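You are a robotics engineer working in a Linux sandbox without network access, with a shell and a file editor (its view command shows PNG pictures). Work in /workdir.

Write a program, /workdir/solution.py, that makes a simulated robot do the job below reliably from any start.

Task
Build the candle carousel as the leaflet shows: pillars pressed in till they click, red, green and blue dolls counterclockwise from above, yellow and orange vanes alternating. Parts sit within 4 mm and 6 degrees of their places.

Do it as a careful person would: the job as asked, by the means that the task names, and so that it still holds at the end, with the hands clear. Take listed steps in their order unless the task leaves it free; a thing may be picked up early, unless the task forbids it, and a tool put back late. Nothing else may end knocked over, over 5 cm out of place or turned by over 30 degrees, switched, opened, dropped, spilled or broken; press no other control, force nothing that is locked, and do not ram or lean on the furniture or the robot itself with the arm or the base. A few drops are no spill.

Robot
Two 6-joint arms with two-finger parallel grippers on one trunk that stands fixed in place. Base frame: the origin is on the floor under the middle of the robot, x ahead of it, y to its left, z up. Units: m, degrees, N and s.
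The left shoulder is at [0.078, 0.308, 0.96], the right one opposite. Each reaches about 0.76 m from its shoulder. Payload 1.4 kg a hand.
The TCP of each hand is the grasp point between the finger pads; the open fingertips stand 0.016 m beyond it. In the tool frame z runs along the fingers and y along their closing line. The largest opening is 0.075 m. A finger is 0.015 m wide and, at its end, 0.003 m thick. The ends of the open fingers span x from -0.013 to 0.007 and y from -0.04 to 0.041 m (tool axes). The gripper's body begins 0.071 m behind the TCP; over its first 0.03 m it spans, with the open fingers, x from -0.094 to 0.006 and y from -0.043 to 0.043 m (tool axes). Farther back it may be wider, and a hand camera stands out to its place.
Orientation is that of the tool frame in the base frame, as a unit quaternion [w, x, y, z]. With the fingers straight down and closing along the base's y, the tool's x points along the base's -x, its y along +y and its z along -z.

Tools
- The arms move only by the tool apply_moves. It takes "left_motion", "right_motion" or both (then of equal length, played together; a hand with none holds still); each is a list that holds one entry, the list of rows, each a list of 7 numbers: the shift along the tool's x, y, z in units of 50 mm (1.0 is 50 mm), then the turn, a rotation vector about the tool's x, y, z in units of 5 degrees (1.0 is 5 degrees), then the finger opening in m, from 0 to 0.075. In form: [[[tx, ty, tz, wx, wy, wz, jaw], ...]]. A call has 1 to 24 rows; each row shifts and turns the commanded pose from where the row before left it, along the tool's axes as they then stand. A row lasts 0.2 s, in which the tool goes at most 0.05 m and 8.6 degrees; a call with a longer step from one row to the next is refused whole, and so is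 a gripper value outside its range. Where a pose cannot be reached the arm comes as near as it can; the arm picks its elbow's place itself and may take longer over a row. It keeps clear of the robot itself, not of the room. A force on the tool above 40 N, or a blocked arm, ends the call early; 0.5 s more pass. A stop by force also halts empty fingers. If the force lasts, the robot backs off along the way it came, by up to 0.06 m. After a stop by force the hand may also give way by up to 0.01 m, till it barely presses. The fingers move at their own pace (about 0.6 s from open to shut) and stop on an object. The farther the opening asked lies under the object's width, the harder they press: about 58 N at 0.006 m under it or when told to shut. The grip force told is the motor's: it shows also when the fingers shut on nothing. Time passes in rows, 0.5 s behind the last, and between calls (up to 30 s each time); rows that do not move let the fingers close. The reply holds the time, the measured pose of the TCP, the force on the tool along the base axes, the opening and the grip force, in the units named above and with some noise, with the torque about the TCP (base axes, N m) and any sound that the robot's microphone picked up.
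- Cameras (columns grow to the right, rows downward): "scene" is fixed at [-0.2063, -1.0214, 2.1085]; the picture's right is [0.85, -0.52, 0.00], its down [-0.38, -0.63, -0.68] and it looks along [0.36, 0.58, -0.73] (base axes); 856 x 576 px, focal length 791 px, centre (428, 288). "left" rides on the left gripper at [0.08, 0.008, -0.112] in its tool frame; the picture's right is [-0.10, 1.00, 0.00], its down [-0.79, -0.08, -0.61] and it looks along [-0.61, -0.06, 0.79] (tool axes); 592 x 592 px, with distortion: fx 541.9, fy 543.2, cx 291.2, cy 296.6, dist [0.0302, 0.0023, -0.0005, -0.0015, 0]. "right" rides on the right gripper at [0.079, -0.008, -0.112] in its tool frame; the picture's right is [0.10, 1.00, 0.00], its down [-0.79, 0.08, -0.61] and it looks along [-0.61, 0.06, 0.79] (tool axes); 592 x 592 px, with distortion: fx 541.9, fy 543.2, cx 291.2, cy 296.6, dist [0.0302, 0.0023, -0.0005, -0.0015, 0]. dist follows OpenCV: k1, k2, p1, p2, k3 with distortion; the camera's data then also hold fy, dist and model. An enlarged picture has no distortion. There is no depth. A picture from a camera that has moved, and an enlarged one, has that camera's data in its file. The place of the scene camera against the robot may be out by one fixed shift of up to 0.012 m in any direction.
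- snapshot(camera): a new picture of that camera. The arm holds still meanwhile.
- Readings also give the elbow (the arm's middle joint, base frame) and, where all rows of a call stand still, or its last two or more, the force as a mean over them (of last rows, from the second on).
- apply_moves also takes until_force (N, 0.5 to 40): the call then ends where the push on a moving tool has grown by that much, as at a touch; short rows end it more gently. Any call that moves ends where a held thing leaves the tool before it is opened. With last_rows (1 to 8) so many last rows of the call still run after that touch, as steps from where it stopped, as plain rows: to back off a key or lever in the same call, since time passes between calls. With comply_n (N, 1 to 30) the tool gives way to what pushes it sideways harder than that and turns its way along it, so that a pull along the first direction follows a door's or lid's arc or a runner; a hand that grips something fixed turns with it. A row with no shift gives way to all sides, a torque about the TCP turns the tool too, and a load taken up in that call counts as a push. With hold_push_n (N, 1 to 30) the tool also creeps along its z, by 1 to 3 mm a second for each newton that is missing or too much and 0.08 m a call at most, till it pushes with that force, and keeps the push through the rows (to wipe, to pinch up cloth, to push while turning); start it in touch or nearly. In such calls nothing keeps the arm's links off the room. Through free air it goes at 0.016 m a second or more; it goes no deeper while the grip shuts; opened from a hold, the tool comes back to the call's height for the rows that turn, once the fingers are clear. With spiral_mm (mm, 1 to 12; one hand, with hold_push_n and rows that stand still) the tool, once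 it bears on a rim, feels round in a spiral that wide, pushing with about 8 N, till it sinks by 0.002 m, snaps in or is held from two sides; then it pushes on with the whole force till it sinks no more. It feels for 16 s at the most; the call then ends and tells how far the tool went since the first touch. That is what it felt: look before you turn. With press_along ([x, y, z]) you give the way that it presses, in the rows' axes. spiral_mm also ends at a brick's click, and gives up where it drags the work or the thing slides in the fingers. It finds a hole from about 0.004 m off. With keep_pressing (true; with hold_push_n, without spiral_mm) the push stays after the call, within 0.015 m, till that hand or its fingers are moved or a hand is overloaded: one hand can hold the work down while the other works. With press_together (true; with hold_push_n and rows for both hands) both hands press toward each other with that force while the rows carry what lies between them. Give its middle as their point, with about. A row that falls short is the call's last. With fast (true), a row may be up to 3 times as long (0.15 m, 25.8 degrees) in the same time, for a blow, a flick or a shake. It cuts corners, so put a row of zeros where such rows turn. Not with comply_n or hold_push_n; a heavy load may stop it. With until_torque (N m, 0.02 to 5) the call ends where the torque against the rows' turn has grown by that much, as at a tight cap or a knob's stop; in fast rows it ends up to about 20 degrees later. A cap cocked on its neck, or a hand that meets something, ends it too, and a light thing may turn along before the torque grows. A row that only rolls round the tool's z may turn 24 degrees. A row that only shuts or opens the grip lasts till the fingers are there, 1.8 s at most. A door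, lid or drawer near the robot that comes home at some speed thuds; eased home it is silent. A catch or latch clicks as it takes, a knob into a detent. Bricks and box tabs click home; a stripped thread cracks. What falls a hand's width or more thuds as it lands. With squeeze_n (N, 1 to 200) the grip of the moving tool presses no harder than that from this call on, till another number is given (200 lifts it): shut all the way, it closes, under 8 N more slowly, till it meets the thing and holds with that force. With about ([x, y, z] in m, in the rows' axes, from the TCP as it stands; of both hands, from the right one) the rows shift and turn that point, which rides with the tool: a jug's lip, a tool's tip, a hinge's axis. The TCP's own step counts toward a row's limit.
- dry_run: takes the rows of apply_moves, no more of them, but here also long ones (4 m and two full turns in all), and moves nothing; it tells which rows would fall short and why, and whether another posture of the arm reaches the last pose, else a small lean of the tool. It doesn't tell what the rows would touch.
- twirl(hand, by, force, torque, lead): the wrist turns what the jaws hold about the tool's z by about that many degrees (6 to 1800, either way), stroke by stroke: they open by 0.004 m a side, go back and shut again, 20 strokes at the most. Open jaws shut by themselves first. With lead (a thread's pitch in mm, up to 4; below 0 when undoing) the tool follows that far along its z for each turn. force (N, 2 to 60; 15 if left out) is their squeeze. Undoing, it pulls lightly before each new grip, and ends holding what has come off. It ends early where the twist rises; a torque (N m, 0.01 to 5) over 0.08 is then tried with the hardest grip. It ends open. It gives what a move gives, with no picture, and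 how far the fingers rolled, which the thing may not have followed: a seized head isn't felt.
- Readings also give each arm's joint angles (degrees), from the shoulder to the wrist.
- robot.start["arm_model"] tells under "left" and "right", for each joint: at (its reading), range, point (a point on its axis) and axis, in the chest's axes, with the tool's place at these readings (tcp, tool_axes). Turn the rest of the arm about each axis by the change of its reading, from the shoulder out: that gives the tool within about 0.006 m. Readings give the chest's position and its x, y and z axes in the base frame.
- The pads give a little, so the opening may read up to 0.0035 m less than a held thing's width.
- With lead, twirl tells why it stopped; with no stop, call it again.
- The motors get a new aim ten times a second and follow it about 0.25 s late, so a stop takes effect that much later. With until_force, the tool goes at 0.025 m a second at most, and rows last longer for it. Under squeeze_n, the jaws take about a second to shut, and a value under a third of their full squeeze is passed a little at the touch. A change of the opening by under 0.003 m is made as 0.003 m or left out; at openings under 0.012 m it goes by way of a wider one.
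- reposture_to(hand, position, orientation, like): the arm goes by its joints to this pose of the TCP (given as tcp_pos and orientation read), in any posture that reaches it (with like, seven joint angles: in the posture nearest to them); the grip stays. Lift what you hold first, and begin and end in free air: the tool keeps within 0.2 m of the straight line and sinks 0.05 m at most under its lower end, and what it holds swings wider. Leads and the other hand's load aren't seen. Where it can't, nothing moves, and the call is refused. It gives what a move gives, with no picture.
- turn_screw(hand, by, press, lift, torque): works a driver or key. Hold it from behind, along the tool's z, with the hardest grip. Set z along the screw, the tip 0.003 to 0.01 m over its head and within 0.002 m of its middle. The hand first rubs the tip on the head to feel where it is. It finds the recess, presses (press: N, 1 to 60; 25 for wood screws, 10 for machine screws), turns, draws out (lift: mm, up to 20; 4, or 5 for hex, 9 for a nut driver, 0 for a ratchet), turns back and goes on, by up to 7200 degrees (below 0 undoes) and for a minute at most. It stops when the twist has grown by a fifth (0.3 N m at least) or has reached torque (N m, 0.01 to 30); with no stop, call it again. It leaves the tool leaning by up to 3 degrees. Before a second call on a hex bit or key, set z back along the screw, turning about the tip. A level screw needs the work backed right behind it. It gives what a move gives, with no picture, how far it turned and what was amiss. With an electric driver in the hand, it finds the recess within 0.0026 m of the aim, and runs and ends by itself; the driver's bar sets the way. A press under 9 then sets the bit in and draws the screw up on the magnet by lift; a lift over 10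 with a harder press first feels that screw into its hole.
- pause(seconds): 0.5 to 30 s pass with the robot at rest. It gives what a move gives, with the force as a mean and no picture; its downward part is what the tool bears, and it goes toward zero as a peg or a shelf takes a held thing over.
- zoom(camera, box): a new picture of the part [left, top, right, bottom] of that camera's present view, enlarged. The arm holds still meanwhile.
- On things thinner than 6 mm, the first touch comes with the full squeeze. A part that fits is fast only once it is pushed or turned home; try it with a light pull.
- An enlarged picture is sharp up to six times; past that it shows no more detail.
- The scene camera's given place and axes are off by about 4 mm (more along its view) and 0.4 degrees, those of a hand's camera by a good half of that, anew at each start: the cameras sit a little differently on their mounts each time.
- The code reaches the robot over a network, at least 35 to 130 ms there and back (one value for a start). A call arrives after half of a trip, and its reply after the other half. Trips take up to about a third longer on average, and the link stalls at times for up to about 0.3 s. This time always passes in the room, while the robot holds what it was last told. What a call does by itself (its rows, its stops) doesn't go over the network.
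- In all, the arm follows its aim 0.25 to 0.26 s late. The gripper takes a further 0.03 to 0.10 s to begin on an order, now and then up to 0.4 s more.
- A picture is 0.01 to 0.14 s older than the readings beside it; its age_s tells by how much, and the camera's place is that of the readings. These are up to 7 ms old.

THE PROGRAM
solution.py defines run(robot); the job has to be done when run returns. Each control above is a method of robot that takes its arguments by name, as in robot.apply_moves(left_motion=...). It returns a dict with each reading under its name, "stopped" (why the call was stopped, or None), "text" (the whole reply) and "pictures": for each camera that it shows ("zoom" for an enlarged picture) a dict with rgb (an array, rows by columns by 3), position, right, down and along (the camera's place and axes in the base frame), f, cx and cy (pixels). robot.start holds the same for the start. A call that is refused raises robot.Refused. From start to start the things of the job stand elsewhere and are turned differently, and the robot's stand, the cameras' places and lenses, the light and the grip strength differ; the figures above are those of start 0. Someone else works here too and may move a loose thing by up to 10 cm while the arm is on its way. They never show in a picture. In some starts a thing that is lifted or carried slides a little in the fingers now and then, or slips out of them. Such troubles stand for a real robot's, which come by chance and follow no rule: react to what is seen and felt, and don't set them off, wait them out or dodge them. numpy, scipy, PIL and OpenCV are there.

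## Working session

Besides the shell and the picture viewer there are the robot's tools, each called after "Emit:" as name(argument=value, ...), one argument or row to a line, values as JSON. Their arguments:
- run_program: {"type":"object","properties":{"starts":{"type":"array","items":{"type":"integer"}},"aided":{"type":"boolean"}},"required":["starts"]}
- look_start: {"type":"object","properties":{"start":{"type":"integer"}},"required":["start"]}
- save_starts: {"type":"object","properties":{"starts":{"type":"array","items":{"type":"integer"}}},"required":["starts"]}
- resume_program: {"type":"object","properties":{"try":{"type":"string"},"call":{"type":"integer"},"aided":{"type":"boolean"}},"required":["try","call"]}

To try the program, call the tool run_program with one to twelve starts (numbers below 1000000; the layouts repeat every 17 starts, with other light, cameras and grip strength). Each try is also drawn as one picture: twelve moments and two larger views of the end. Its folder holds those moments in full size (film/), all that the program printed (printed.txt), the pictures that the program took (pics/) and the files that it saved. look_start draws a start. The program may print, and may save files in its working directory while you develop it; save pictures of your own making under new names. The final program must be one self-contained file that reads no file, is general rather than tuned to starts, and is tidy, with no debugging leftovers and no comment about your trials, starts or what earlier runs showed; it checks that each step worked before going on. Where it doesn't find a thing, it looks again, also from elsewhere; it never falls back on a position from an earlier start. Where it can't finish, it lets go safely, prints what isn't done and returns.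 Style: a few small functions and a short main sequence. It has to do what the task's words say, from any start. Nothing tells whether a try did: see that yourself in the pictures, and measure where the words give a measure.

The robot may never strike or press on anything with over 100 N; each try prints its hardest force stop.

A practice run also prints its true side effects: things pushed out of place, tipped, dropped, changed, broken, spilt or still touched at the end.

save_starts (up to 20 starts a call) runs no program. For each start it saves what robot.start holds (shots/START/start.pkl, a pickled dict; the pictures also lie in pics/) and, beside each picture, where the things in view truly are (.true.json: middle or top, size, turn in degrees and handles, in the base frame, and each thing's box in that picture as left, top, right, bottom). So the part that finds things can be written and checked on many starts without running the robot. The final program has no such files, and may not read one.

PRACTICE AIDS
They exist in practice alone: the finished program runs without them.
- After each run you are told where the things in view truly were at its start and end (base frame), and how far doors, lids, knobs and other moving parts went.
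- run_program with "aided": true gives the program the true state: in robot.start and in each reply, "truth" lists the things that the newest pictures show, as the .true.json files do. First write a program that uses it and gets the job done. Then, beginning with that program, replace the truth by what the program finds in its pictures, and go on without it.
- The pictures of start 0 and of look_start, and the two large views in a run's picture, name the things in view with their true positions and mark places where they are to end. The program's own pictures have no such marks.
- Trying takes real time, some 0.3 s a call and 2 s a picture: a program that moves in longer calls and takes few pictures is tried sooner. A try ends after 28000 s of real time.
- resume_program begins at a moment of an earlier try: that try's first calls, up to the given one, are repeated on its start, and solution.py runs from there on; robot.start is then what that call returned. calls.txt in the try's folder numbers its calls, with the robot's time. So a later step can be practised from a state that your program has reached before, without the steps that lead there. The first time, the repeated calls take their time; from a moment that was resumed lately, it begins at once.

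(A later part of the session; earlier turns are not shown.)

```bash
cd /workdir/runs/032_start1028; sed -n '130,485p' calls.txt | awk '{printf "%s:%s%s ", $1,$2,substr($4,1,1)}'; echo; ls pics | grep png | tr '\n' ' ' | cut -c1-6000; cat /workdir/dev/sheet.py; cat pics/100_*.json | head -30
```

```text
130:221.9s 131:224.3a 132:229.7a 133:231.4a 134:233.2a 135:234.7a 136:237.4a 137:237.5s 138:244.4a 139:246.4a 140:251.1a 141:251.2s 142:254.2a 143:254.2s 144:256.6a 145:256.6s 146:259.1a 147:259.2s 148:262.3a 149:264.0a 150:266.2a 151:266.2s 152:272.9a 153:275.9a 154:275.9s 155:276.5z 156:279.4a 157:279.4s 158:279.9z 159:282.6a 160:282.6s 161:283.1z 162:285.9a 163:286.0s 164:286.4z 165:289.1a 166:289.1s 167:289.5z 168:292.1a 169:292.2s 170:292.6z 171:295.3a 172:295.3s 173:295.8z 174:298.4a 175:298.4s 176:298.9z 177:302.3a 178:302.4s 179:302.8z 180:304.8a 181:304.9s 182:305.4z 183:308.2a 184:308.3s 185:308.7z 186:311.6a 187:311.6s 188:312.1z 189:315.0a 190:315.0s 191:315.5z 192:318.5a 193:318.6s 194:319.0z 195:322.1a 196:322.1s 197:322.5z 198:325.6a 199:325.6s 200:326.1z 201:328.7a 202:328.7s 203:329.2z 204:331.8a 205:331.9s 206:332.3z 207:334.9a 208:334.9s 209:335.4z 210:338.0a 211:338.0s 212:338.4z 213:341.1a 214:341.1s 215:341.6z 216:344.4a 217:344.4s 218:344.8z 219:347.5a 220:347.5s 221:347.9z 222:350.6a 223:350.6s 224:351.0z 225:353.6a 226:353.7s 227:354.1z 228:356.7a 229:356.8s 230:357.2z 231:360.0a 232:360.1s 233:360.5z 234:363.8a 235:363.8s 236:364.2z 237:366.3a 238:366.3s 239:366.7z 240:369.6a 241:369.6s 242:370.0z 243:372.7a 244:372.7s 245:373.1z 246:375.8a 247:375.8s 248:376.2z 249:378.9a 250:378.9s 251:379.3z 252:382.2a 253:382.2s 254:382.6z 255:385.3a 256:385.4s 257:385.8z 258:388.6a 259:388.7s 260:389.1z 261:391.8a 262:391.8s 263:392.2z 264:394.9a 265:395.0s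 266:395.4z 267:398.0a 268:398.1s 269:398.5z 270:401.1a 271:401.2s 272:401.6z 273:404.8a 274:404.9s 275:405.3z 276:407.4a 277:407.4s 278:407.9z 279:410.9a 280:410.9s 281:411.4z 282:414.5a 283:414.5s 284:414.9z 285:418.0a 286:418.0s 287:418.5z 288:421.6a 289:421.6s 290:422.1z 291:425.1a 292:425.2s 293:425.6z 294:428.7a 295:428.7s 296:429.1z 297:432.2a 298:432.2s 299:432.7z 300:435.7a 301:435.8s 302:436.2z 303:439.2a 304:439.3s 305:439.7z 306:442.7a 307:442.8s 308:443.2z 309:446.3a 310:446.3s 311:446.8z 312:449.8a 313:449.9s 314:450.3z 315:453.3a 316:453.4s 317:453.8z 318:456.9a 319:456.9s 320:457.3z 321:460.4a 322:460.4s 323:460.8z 324:463.4a 325:463.5s 326:463.9z 327:466.5a 328:466.6s 329:467.0z 330:469.6a 331:469.7s 332:470.1z 333:473.6a 334:473.6s 335:474.0z 336:476.1a 337:476.1s 338:476.6z 339:479.2a 340:479.2s 341:479.6z 342:482.3a 343:482.3s 344:482.7z 345:485.3a 346:485.4s 347:485.8z 348:488.4a 349:488.4s 350:488.9z 351:491.5a 352:491.6s 353:491.9z 354:494.5a 355:494.6s 356:495.0z 357:497.6a 358:497.6s 359:498.0z 360:500.7a 361:500.7s 362:501.1z 363:503.7a 364:503.7s 365:504.1z 366:506.7a 367:506.8s 368:507.2z 369:509.8a 370:509.9s 371:510.2z 372:512.9a 373:512.9s 374:513.3z 375:516.5a 376:516.6s 377:517.0z 378:519.0a 379:519.0s 380:519.4z 381:522.2a 382:522.3s 383:522.7z 384:525.5a 385:525.5s 386:526.0z 387:528.6a 388:528.7s 389:529.1z 390:532.4a 391:532.4s 392:532.8z 393:534.9a 394:534.9s 395:535.3z 396:538.1a 397:538.1s 398:538.5z 399:541.4a 400:541.4s 401:541.8z 402:544.5a 403:544.5s 404:544.9z 405:547.5a 406:547.5s 407:547.9z 408:550.6a 409:550.6s 410:551.0z 411:553.6a 412:553.7s 413:554.1z 414:556.7a 415:556.8s 416:557.2z 417:559.8a 418:559.9s 419:560.2z 420:563.1a 421:563.1s 422:563.5z 423:566.4a 424:566.4s 425:566.8z 426:569.4a 427:569.4s 428:569.8z 429:572.6a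 430:572.7s 431:573.0z 432:575.8a 433:575.9s 434:576.2z 435:579.2a 436:579.3s 437:579.7z 438:582.3a 439:582.4s 440:582.8z 441:585.6a 442:585.6s 443:586.1z 444:588.9a 445:589.0s 446:589.4z 447:592.4a 448:592.4s 449:592.9z 450:595.7a 451:595.7s 452:596.1z 453:599.3a 454:599.3s 455:599.8z 456:603.0a 457:603.0s 458:603.4z 459:606.5a 460:609.0a 461:609.0s 462:609.4z 463:612.5a 464:619.0a 465:619.8r 466:622.1a 467:622.9r 468:625.4a 469:626.2r 470:628.8a 471:629.6r 472:632.1a 473:632.9r 474:635.0a 475:635.8r 476:637.9a 477:638.7r 478:644.9a 479:645.7r 480:647.9a 481:660.1a 482:664.9a 483:665.6r 484:668.2a 485:669.0r 
000_left.png 000_right.png 000_scene.png 005_left.png 008_left.png 010_left.png 013_right.png 015_right.png 018_right.png 021_left.png 023_left.png 026_left.png 028_left.png 037_left.png 043_right.png 045_right.png 048_right.png 050_right.png 058_right.png 064_left.png 066_left.png 068_left.png 071_left.png 076_left.png 080_left.png 081_zoom.png 083_left.png 084_zoom.png 087_left.png 088_zoom.png 090_left.png 091_zoom.png 093_left.png 094_zoom.png 097_left.png 098_zoom.png 100_left.png 101_zoom.png 103_left.png 104_zoom.png 108_left.png 109_zoom.png 113_left.png 115_left.png 117_left.png 120_left.png 124_left.png 127_left.png 128_zoom.png 130_left.png 131_zoom.png 133_left.png 134_zoom.png 137_left.png 138_zoom.png 141_left.png 142_zoom.png 147_right.png 149_right.png 151_right.png 154_right.png 157_right.png 165_right.png 170_left.png 172_left.png 174_left.png 177_left.png 181_left.png 185_left.png 186_zoom.png 188_left.png 189_zoom.png 191_left.png 192_zoom.png 194_left.png 195_zoom.png 198_left.png 199_zoom.png 201_left.png 202_zoom.png 204_left.png 205_zoom.png 207_left.png 208_zoom.png 210_left.png 211_zoom.png 214_left.png 215_zoom.png 217_left.png 218_zoom.png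 220_left.png 221_zoom.png 223_left.png 224_zoom.png 226_left.png 227_zoom.png 230_left.png 231_zoom.png 233_left.png 234_zoom.png 236_left.png 237_zoom.png 239_left.png 240_zoom.png 242_left.png 243_zoom.png 245_left.png 246_zoom.png 249_left.png 250_zoom.png 252_left.png 253_zoom.png 255_left.png 256_zoom.png 258_left.png 259_zoom.png 261_left.png 262_zoom.png 264_left.png 265_zoom.png 268_left.png 269_zoom.png 271_left.png 272_zoom.png 274_left.png 275_zoom.png 277_left.png 278_zoom.png 280_left.png 281_zoom.png 283_left.png 284_zoom.png 286_left.png 287_zoom.png 290_left.png 291_zoom.png 293_left.png 294_zoom.png 296_left.png 297_zoom.png 299_left.png 300_zoom.png 302_left.png 303_zoom.png 305_left.png 306_zoom.png 309_left.png 310_zoom.png 312_left.png 313_zoom.png 315_left.png 316_zoom.png 318_left.png 319_zoom.png 321_left.png 322_zoom.png 324_left.png 325_zoom.png 327_left.png 328_zoom.png 331_left.png 332_zoom.png 334_left.png 335_zoom.png 337_left.png 338_zoom.png 340_left.png 341_zoom.png 343_left.png 344_zoom.png 346_left.png 347_zoom.png 349_left.png 350_zoom.png 353_left.png 354_zoom.png 356_left.png 357_zoom.png 359_left.png 360_zoom.png 362_left.png 363_zoom.png 365_left.png 366_zoom.png 368_left.png 369_zoom.png 371_left.png 372_zoom.png 375_left.png 376_zoom.png 378_left.png 379_zoom.png 381_left.png 382_zoom.png 384_left.png 385_zoom.png 387_left.png 388_zoom.png 390_left.png 391_zoom.png 393_left.png 394_zoom.png 396_left.png 397_zoom.png 399_left.png 400_zoom.png 403_left.png 404_zoom.png 406_left.png 407_zoom.png 409_left.png 410_zoom.png 412_left.png 413_zoom.png 415_left.png 416_zoom.png 418_left.png 419_zoom.png 421_left.png 422_zoom.png 424_left.png 425_zoom.png 427_left.png 428_zoom.png 431_left.png 432_zoom.png 434_left.png 435_zoom.png 437_left.png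 438_zoom.png 440_left.png 441_zoom.png 443_left.png 444_zoom.png 446_left.png 447_zoom.png 449_left.png 450_zoom.png 452_left.png 453_zoom.png 455_left.png 456_zoom.png 459_left.png 460_zoom.png 462_left.png 463_zoom.png 465_left.png 466_zoom.png 468_left.png 469_zoom.png 471_left.png 472_zoom.png 474_left.png 475_zoom.png 477_left.png 478_zoom.png 480_left.png 481_zoom.png 483_left.png 484_zoom.png 486_left.png 487_zoom.png 490_left.png 491_zoom.png 493_left.png 494_zoom.png 496_left.png 497_zoom.png 499_left.png 500_zoom.png 502_left.png 503_zoom.png 506_left.png 507_zoom.png 
import sys,glob,cv2,numpy as np,os
run,a,b,nc,sz=sys.argv[1],*map(int,sys.argv[2:6]);kind=sys.argv[6] if len(sys.argv)>6 else ''
fs=sorted((f for f in glob.glob('/workdir/runs/%s/pics/*%s.png'%(run,kind)) if a<=int(os.path.basename(f).split('_')[0])<=b),key=lambda f:int(os.path.basename(f).split('_')[0]))
ims=[]
for f in fs:
    im=cv2.resize(cv2.imread(f),(sz,sz),interpolation=cv2.INTER_AREA);cv2.putText(im,os.path.basename(f)[:-4],(4,18),0,.6,(0,255,255),2);ims.append(im)
ims+=[ims[0]*0]*(-len(ims)%nc)
os.makedirs('/tmp/v',exist_ok=True);cv2.imwrite('/tmp/v/a.png',np.vstack([np.hstack(ims[i:i+nc]) for i in range(0,len(ims),nc)]))
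{"position": [0.3789, 0.079, 0.9643], "right": [0.5786, 0.8149, 0.0348], "down": [0.3602, -0.2936, 0.8855], "along": [0.7317, -0.4998, -0.4634], "f": 541.9, "cx": 291.2, "cy": 296.6, "fy": 543.2, "dist": [0.0302, 0.0023, -0.0005, -0.0015, 0], "model": "radial", "age_s": 0.094}
```

```bash
cd /workdir/dev; python3 sheet.py 032_start1028 127 200 6 290; cp /tmp/v/a.png /tmp/v/b1.png; python3 sheet.py 032_start1028 200 600 1 10 >/dev/null; python3 - <<'E'
import cv2,glob,os,numpy as np
fs=sorted(glob.glob('/workdir/runs/032_start1028/pics/*.png'),key=lambda f:int(os.path.basename(f).split('_')[0]))
fs=[f for f in fs if int(os.path.basename(f).split('_')[0])>=200]
print([os.path.basename(f) for f in fs[-12:]])
pairs=[fs[i:i+2] for i in range(0,len(fs),2)]
sel=pairs[::7]+pairs[-2:]
ims=[]
for p in sel:
  for f in p:
    im=cv2.resize(cv2.imread(f),(290,290),interpolation=cv2.INTER_AREA);cv2.putText(im,os.path.basename(f)[:-4],(4,18),0,.6,(0,255,255),2);ims.append(im)
ims+=[ims[0]*0]*(-len(ims)%6)
cv2.imwrite('/tmp/v/b2.png',np.vstack([np.hstack(ims[i:i+6]) for i in range(0,len(ims),6)]))
E
```

```text
['490_left.png', '491_zoom.png', '493_left.png', '494_zoom.png', '496_left.png', '497_zoom.png', '499_left.png', '500_zoom.png', '502_left.png', '503_zoom.png', '506_left.png', '507_zoom.png']
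```

View /tmp/v/b1.png

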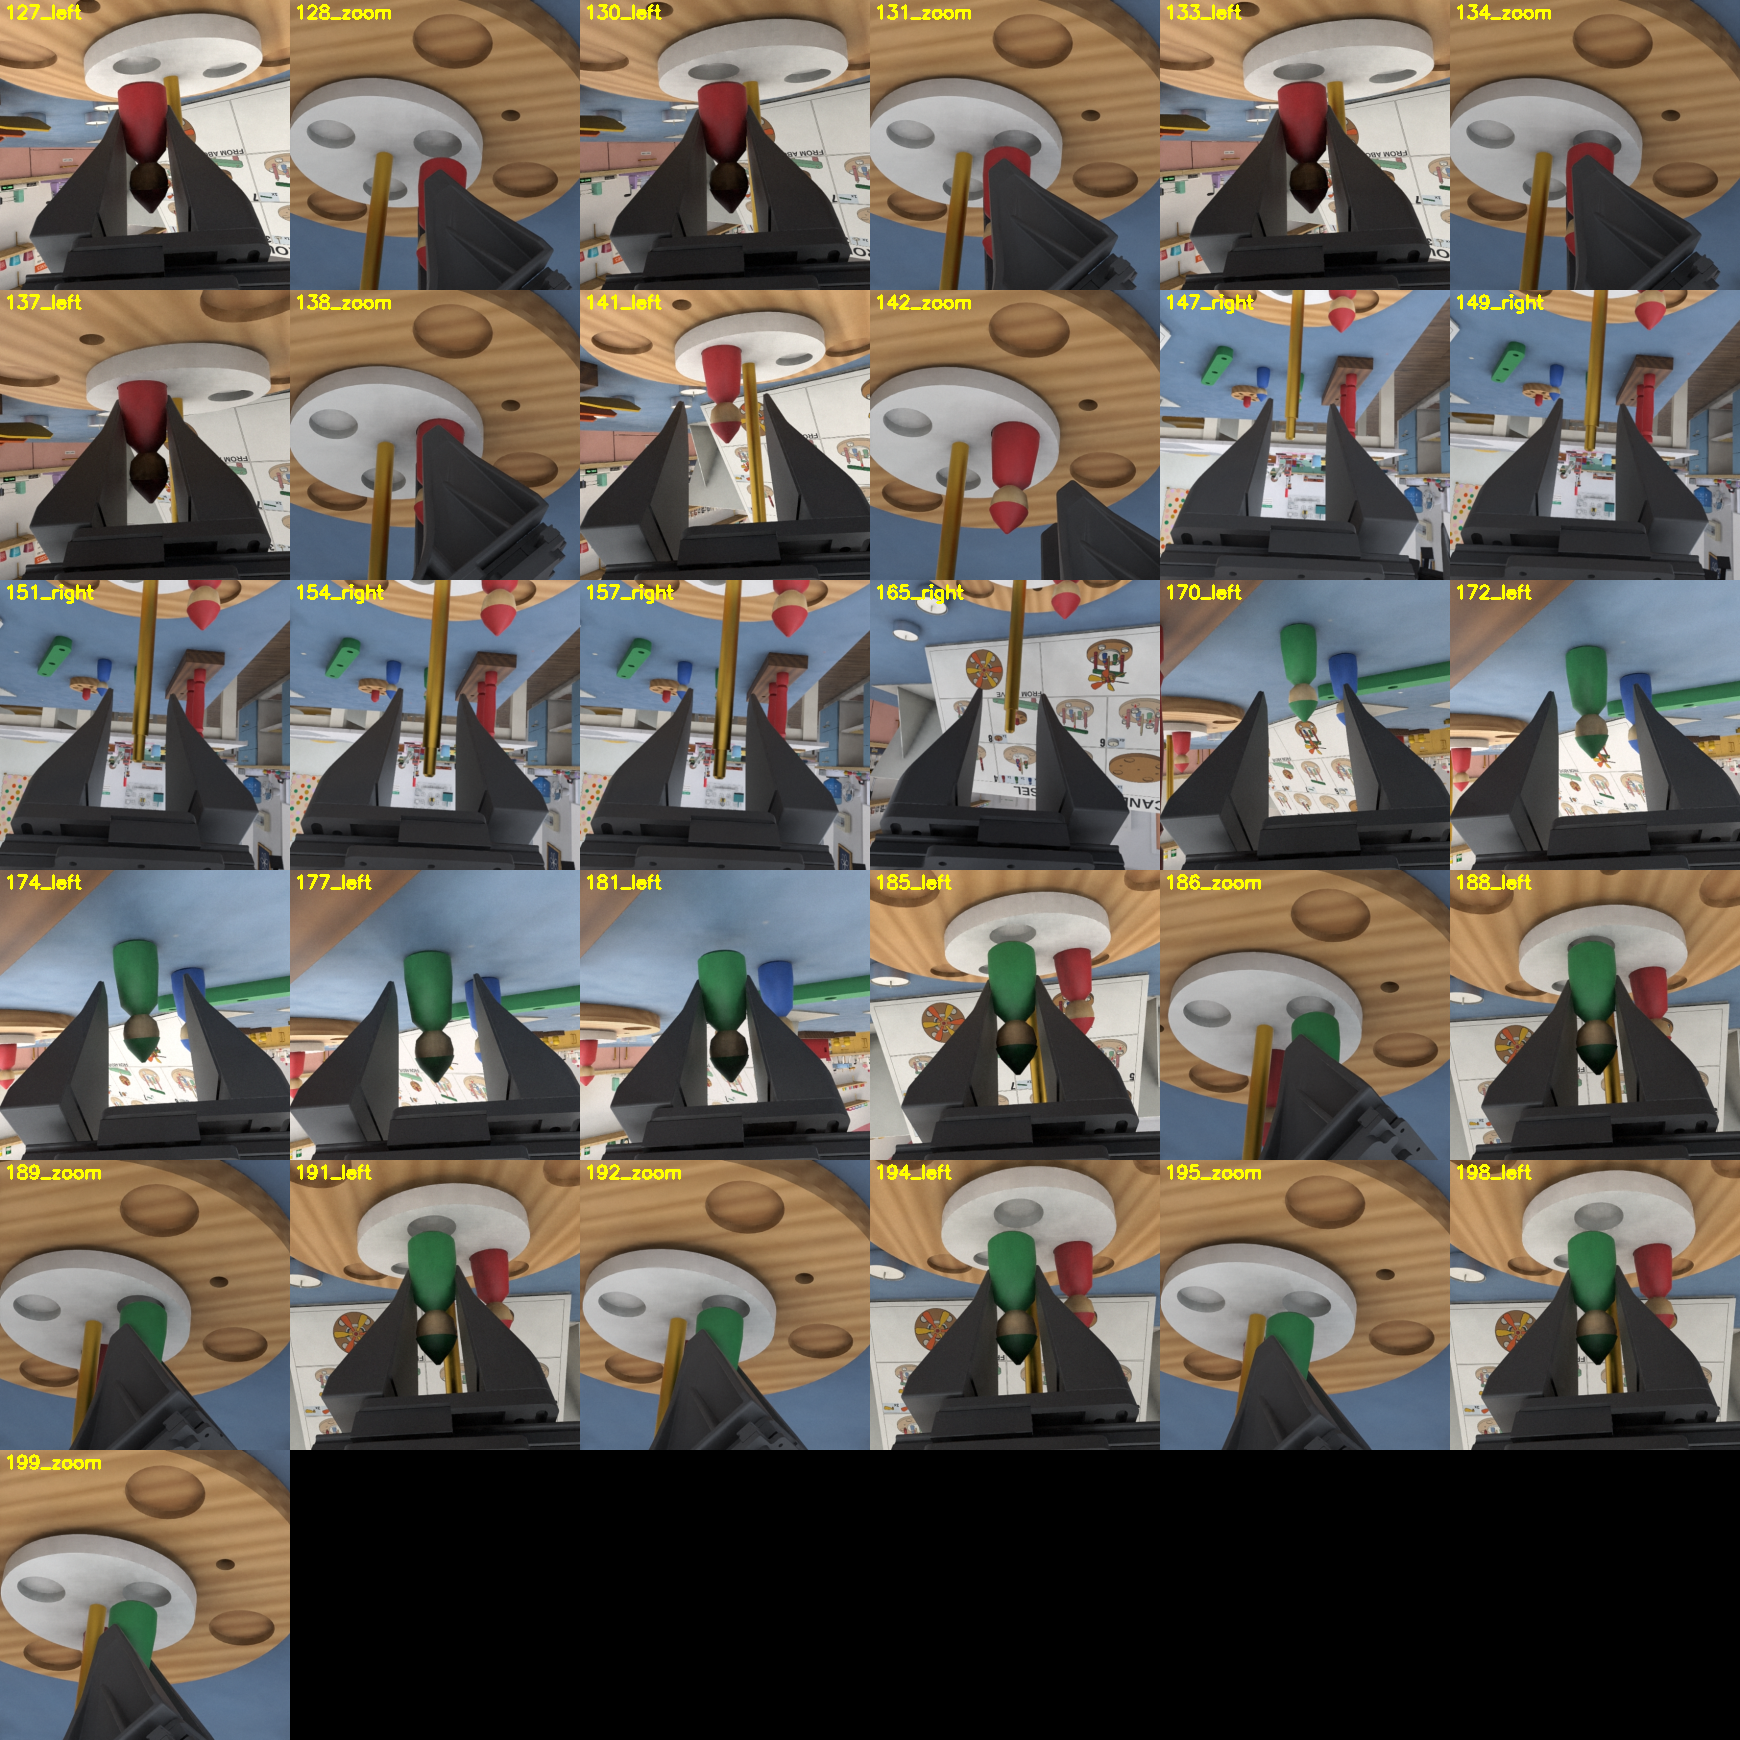

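View /tmp/v/b2.png

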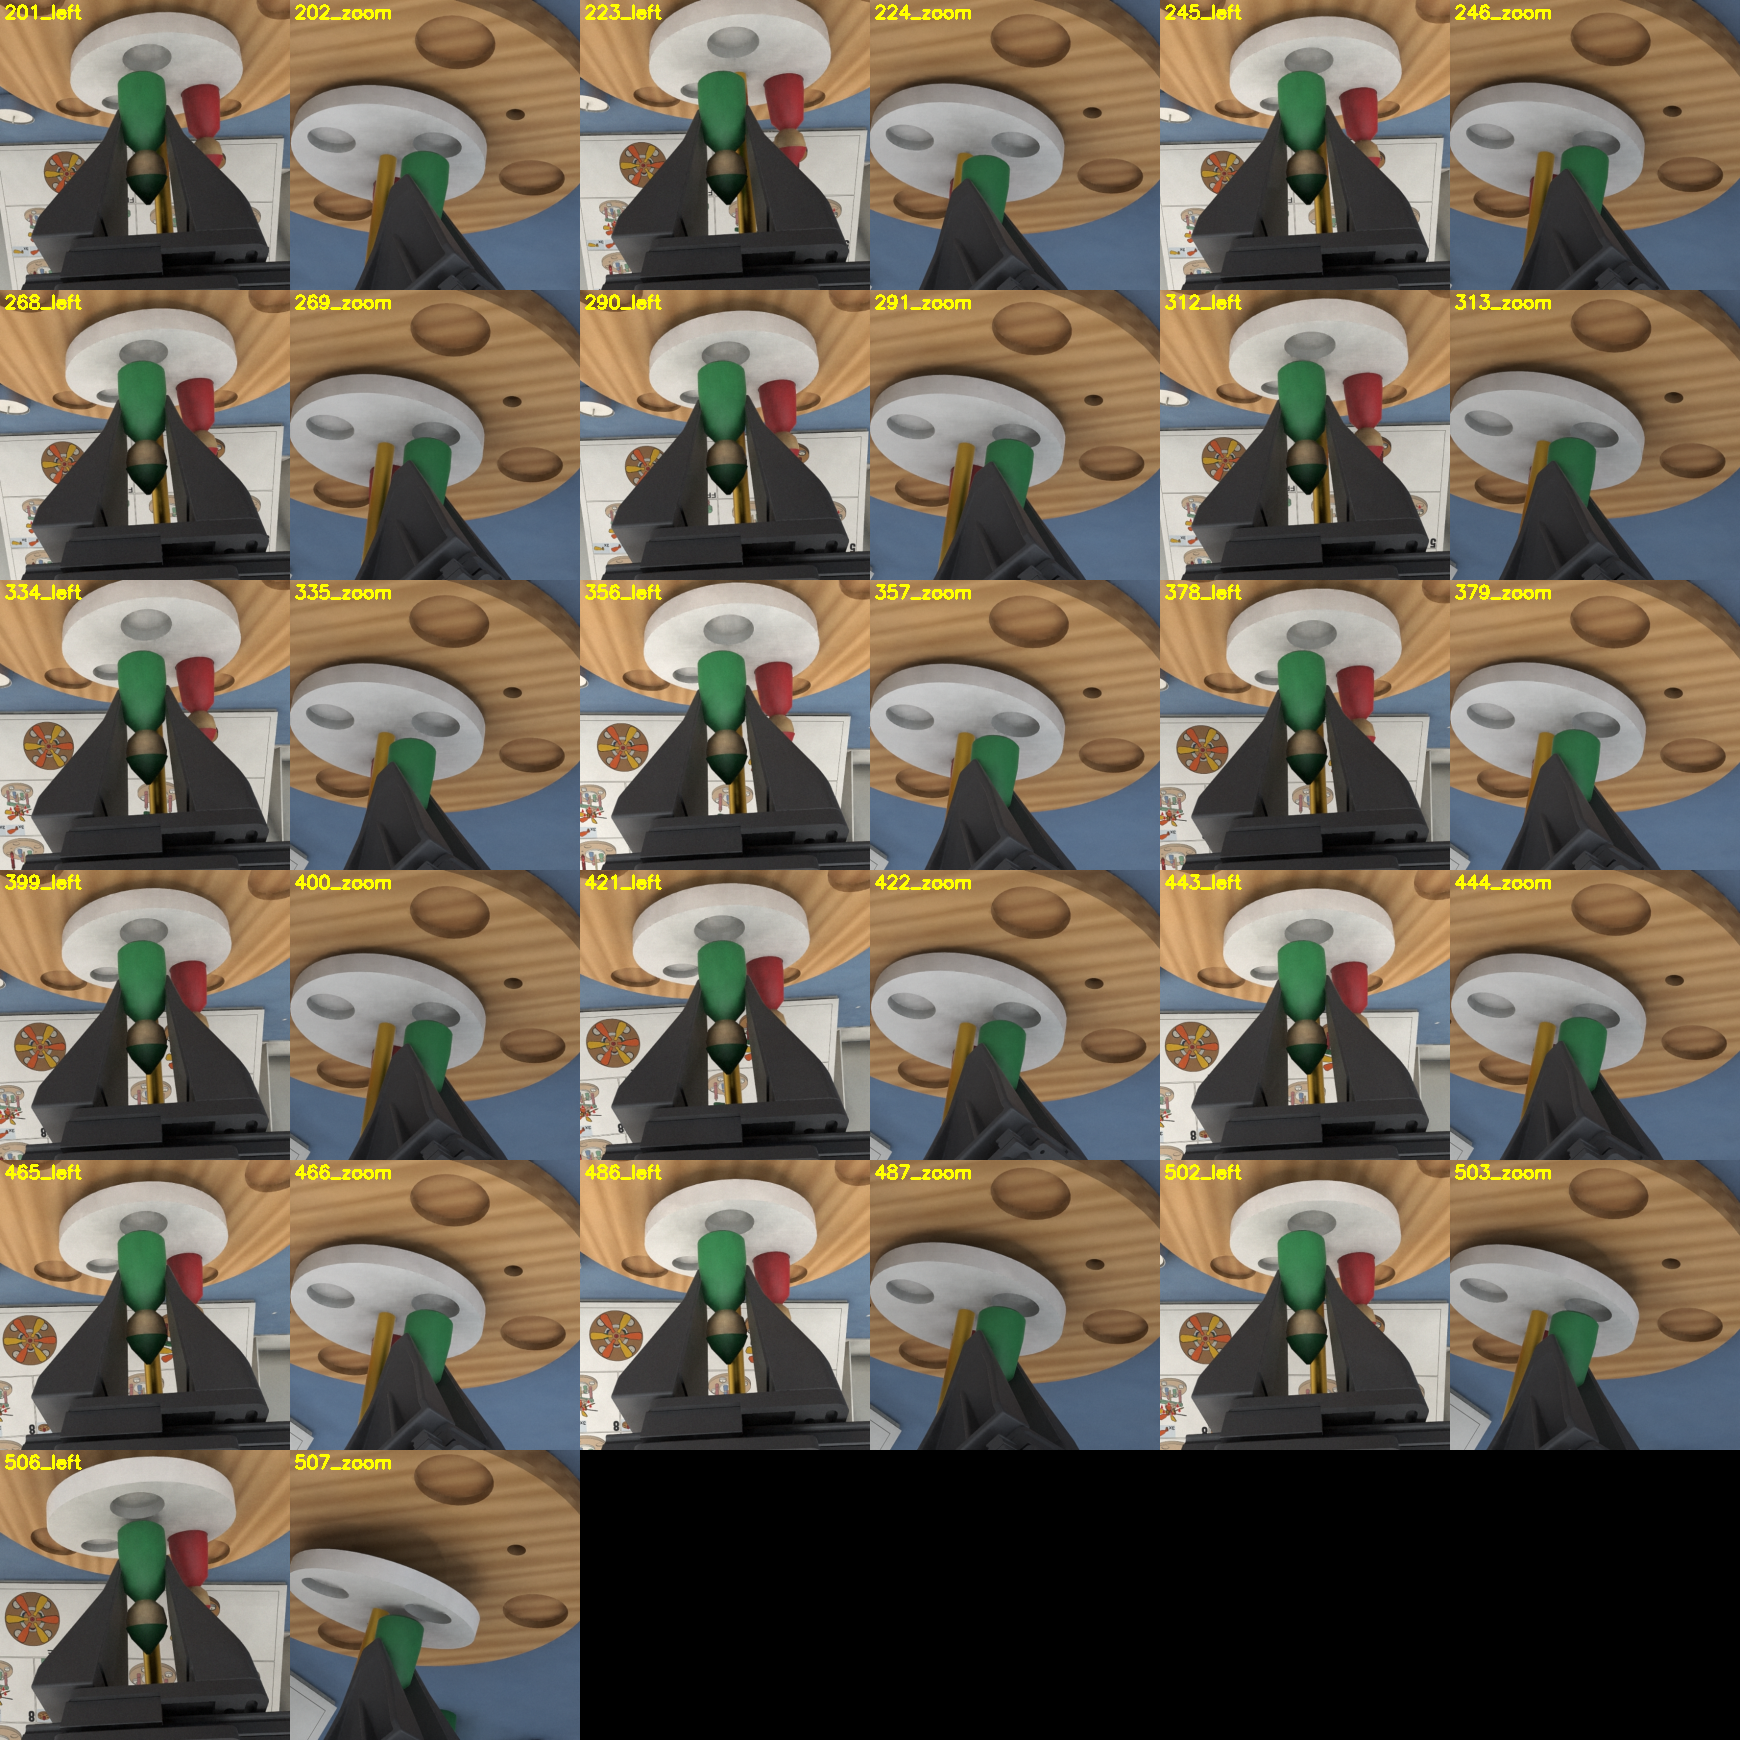

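```bash
cd /workdir/runs/032_start1028; ls film; python3 - <<'E'
import cv2,glob,numpy as np
fs=sorted(glob.glob('film/*'))
ims=[cv2.imread(f) for f in fs if f.endswith(('png','jpg'))]
print([i.shape for i in ims])
sel=[ims[k][0:420,120:640] for k in (7,8,9,10,11)]
sel=[cv2.resize(s,None,fx=1.25,fy=1.25,interpolation=cv2.INTER_CUBIC) for s in sel]; sel.append(sel[0]*0)
cv2.imwrite('/tmp/v/a.png',np.vstack([np.hstack(sel[:3]),np.hstack(sel[3:])]))
E
cat /workdir/dev/t81.py | head -60; cat /workdir/src/b_shapes.py
```

```text
00_0s.png
01_33s.png
02_60s.png
03_99s.png
04_126s.png
05_161s.png
06_204s.png
07_259s.png
08_322s.png
09_450s.png
10_557s.png
11_669s.png
[(400, 640, 3), (400, 640, 3), (400, 640, 3), (400, 640, 3), (400, 640, 3), (400, 640, 3), (400, 640, 3), (400, 640, 3), (400, 640, 3), (400, 640, 3), (400, 640, 3), (400, 640, 3)]
from rp import *
class R: start=pickle.load(open('../shots/858/start.pkl','rb'))
def P(name):
    f='../runs/030_start858/pics/'+name;p=json.load(open(f+'.json'));p['rgb']=cv2.imread(f+'.png')[...,::-1];return p
def V(k,name):
    a=getattr(k,name.split('_')[1]);p=P(name);a.moved_to(a.chain.inverse(a.camera_pose(p)@inv(a.mount),a.q)[0]);v=View(p,a.camera);v.fits=[];return a,v
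def lk(k,name,**kw):
    a,v=V(k,name);a.view=lambda point=None:v
    try: look(a,k.base,**kw)
    except Failed as e: print(e)
    del a.view
    print(name,v.fits,k.base.place*1e3,'%.1f'%(yaw_of(k.base.frame)/DEG),'sd %.1f'%(np.sqrt(k.world.cov[k.base.terms,k.base.terms][5,5])/DEG));return v
def gap(a,g):
    a.gap=g
    for f,s in zip(a.fingers,(-1,1)): f.local=pose([0,s*g/2,0])
if __name__=='__main__':
    k=Kit(R)
    for n in '005_left 008_left 011_left 014_right 016_right 019_right'.split():
        a,v=V(k,n);v.fit(a.fingers[0],.65,a.fingers);scan(k,v);print(n,k.base.place*1e3,yaw_of(k.base.frame)/DEG)
    renumber(k.base,180,0)
    frames = [shifted(pose(WORK_SPOT), [0, y * MM, 0]) for y in range(-20, 41, 5)]
    goal=roomiest(k,k.base,frames,pose(WORK_SPOT));arm,hold,way=choose_stroke(k,k.base,GRIPS['base'],way_of(k.base,goal));print(arm.side,way[-1][:3,3],yaw_of(way[-1])/DEG)
    gap(k.left,.0242);gap(k.right,.0242);ims=[]
    for n in '022_left 024_left 027_left 029_left 033_left'.split(): v=lk(k,n,least=.33)
    ims.append(overlay(v,1))
    k.base.local=way[-1];k.base.loosen(spread(10,yaw=6));k.base.spun=40
    dump(k,'/tmp/k858.pkl')
    for n in '041_left 047_right 049_right 052_right 054_right 076_right 079_right'.split(): v=lk(k,n,least=.33);ims.append(overlay(v,1))
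    cv2.imwrite('/tmp/v/a.png',grid(ims[:6],3,592,592))
# Hue, hue tolerance (degrees) and least saturation. "any" fits all colours; "dull" too, but its edges count little.
COLOURS = {"red": (355, 13, 0.35), "green": (140, 30, 0.3), "blue": (222, 16, 0.42), "yellow": (52, 12, 0.3),
           "orange": (22, 12, 0.35), "vane": (38, 28, 0.38), "wood": (35, 22, 0.12),
           "white": None, "any": None, "dull": None}
layer = list(COLOURS).index

PILLAR_SPAN, LIGHT_SPAN, DOLL_SPAN, SLOT_SPAN = 74.0, 90.0, 34.0, 26.0
BASE_TOP, DISC_TOP, PILLAR_TOP, SHAFT_TOP, HUB_TOP, HOLDER_TOP, RACK_TOP = 20, 13.5, 116.3, 144, 16.4, 20.2, 23.1


def doll_shape(colour):
    return Shape([(lathe((12.2, 0), (13, 0.8), (13, 11.5), (10.55, 33.5), (5.1, 39.5)), colour),
                  (lathe((5.1, 39.5), (9.15, 43.6), (10.6, 52.5)), "wood"),
                  (lathe((10.5, 52.5), (10.4, 53.3), (6.2, 60), (0.8, 66)), colour)])


def vane_shape(colour):
    pitch = 30 * DEG
    blade = [(x, w * np.cos(pitch) + t * np.sin(pitch), 11.8 + w * np.sin(pitch) - t * np.cos(pitch))
             for x, half in ((7.7, 4.8), (34.9, 16.2), (77.4, 21), (87.4, 12)) for w in (-half, half) for t in (-1.1, 1.1)]
    return Shape([(box((-8.4, 8.4), (-6.45, 6.45), (0, 17.5)), colour), (blade, colour),
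                  (box((-5.9, 5.9), (-3.9, 3.9), (-15, 0)), "dull")])


def finger_shape(side):
    cuts = [box((6.1, -4.6), (0, 2.9), [16]), box((6, -16.7), (0.2, 5.1), [4]), box((6, -30), (1.1, 7.8), [-10.5]),
            box((5.7, -66.2), (3.7, 24.6), [-50]), box((5.7, -92), (3.7, 25), (-60, -70))]
    return Shape([(np.vstack(pair) * [1, side, 1], "any") for pair in zip(cuts, cuts[1:])])


BASE = Shape([(lathe((117.9, 1.2), (117.9, BASE_TOP)), "wood")],
             [(ring(r, BASE_TOP, x), "wood", "hole") for r, x in ((4.05, 0), (5, -PILLAR_SPAN), (5, PILLAR_SPAN))]
             + [(turned(ring(19.7, z, LIGHT_SPAN), a), "wood", kind) for a in range(45, 360, 90)
                for z, kind in ((BASE_TOP, "hole"), (BASE_TOP - 5, "floor"))])
TURNTABLE = Shape([(lathe((55.05, 2.5), (55.05, DISC_TOP)), "white"), (lathe((4.7, DISC_TOP), (4.7, SHAFT_TOP)), "wood"),
                   (lathe((3.2, SHAFT_TOP), (3.2, 158.4), (2.2, 159.4)), "wood"),
                   (lathe((2.3, -14), (3.6, -12.5), (3.6, 2.5)), "wood")],
                  [(turned(ring(13.4, DISC_TOP, DOLL_SPAN), a), "white", "hole") for a in (0, 120, 240)])
PILLAR = Shape([(lathe((3, -13), (4.5, -11.5), (4.5, 0)), "wood"), (lathe((3.75, PILLAR_TOP), (3.75, 130), (2, 132)), "wood")]
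               + [(lathe(*profile), "red") for profile in (
                   [(9.2, 0), (9.2, 16.3), (6.75, 19.9)], [(6.75, 19.9), (9.3, 24.9), (7.8, 27.3)],
                   [(7.8, 27.3), (9.15, 60.5), (7.5, 97.3)], [(7.5, 97.3), (9.2, 99.3), (6.85, 104.1)],
                   [(6.85, 104.1), (9.2, 108.6), (9.2, PILLAR_TOP)])])
LIGHT = Shape([(lathe((19, 0), (19, 15.8)), "dull")], [(ring(18.75, 15.8), "white", "disc"), (ring(17, 14.1), "white", "floor")])
BRIDGE = Shape([(np.vstack([ring(13.05, z, x) for x in (-76.9, 76.9) for z in (0, 14.9)]), "green")],
               [(ring(r, 14.9, x), "green", "hole") for r, x in ((5.5, 0), (4.35, -PILLAR_SPAN), (4.35, PILLAR_SPAN))])
HUB = Shape([(lathe((38.83, 0), (38.83, HUB_TOP)), "wood"), (lathe((8.85, HUB_TOP), (8.85, 35.8), (6.05, 40.5), (2, 43)), "red")],
            [(turned([(SLOT_SPAN + x, y, HUB_TOP) for x, y in ((-6.3, -4.3), (6.3, -4.3), (6.3, 4.3), (-6.3, 4.3))], a),
              "wood", "hole") for a in range(0, 360, 60)])
HOLDER = Shape([(box((-60, 180), (-30, 30), (0, HOLDER_TOP)), "any")])
RACK = Shape([(box((-23.3, 23.3), (-150, 150), (0, RACK_TOP)), "any")])
PALM = Shape([(np.vstack([box((-93, 4), (-43, 43), (-82, -66)), ring(33, -135, -44.5)[::2]]), "any")])
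WRIST = Shape([(box((-128, -8), (-34, 34), (-205, -132)), "any")])


def camera_shape(mount):
    """The hand camera's case and its stalk."""
    case = carry(mount, box((-11, 11), (-11, 11), (-22, -1)) * MM) / MM
    return Shape([(case, "any"), (np.vstack([box((-5, 5), (-5, 5), (-5, 5)) + end for end in (case.mean(0), (0, 0, -118))]), "any")])
```

View /tmp/v/a.png

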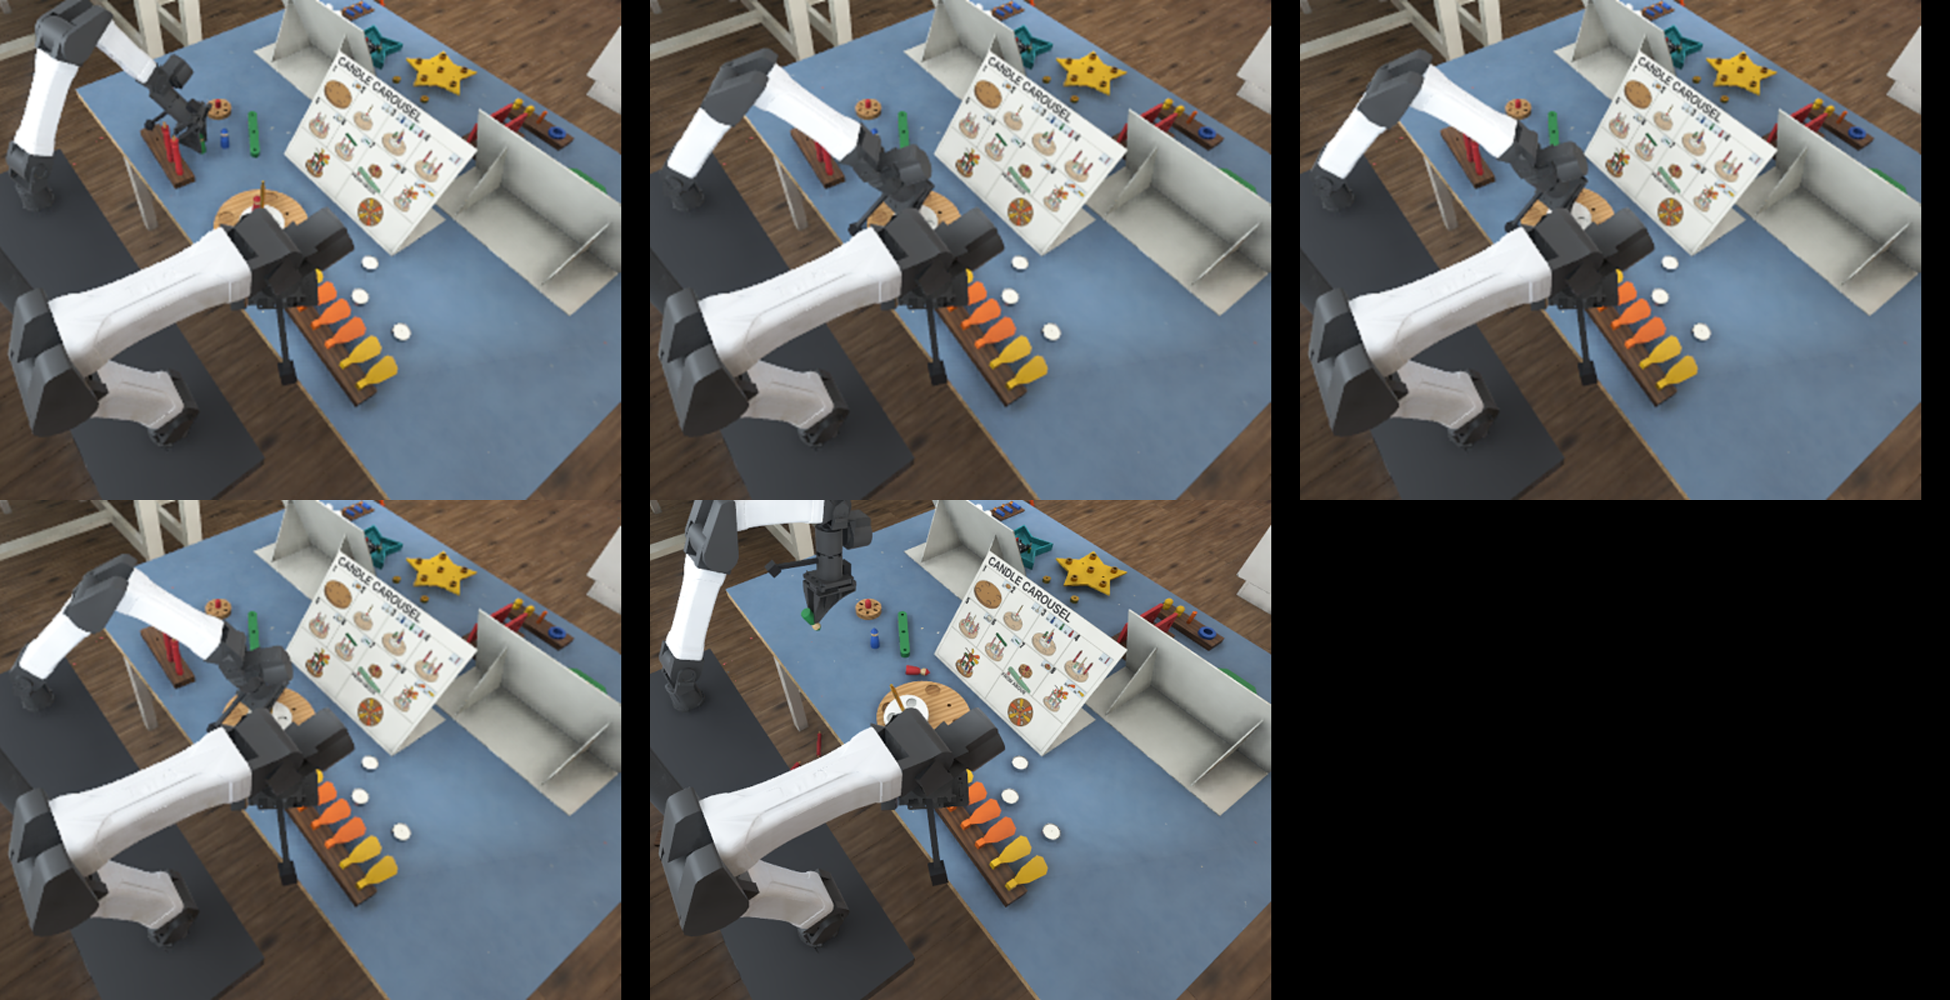

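Emit:
save_starts(
  starts=[1028],
)

```text
shots/1028: start.pkl, pics/000_scene.true.json, pics/000_right.true.json, pics/000_left.true.json
```

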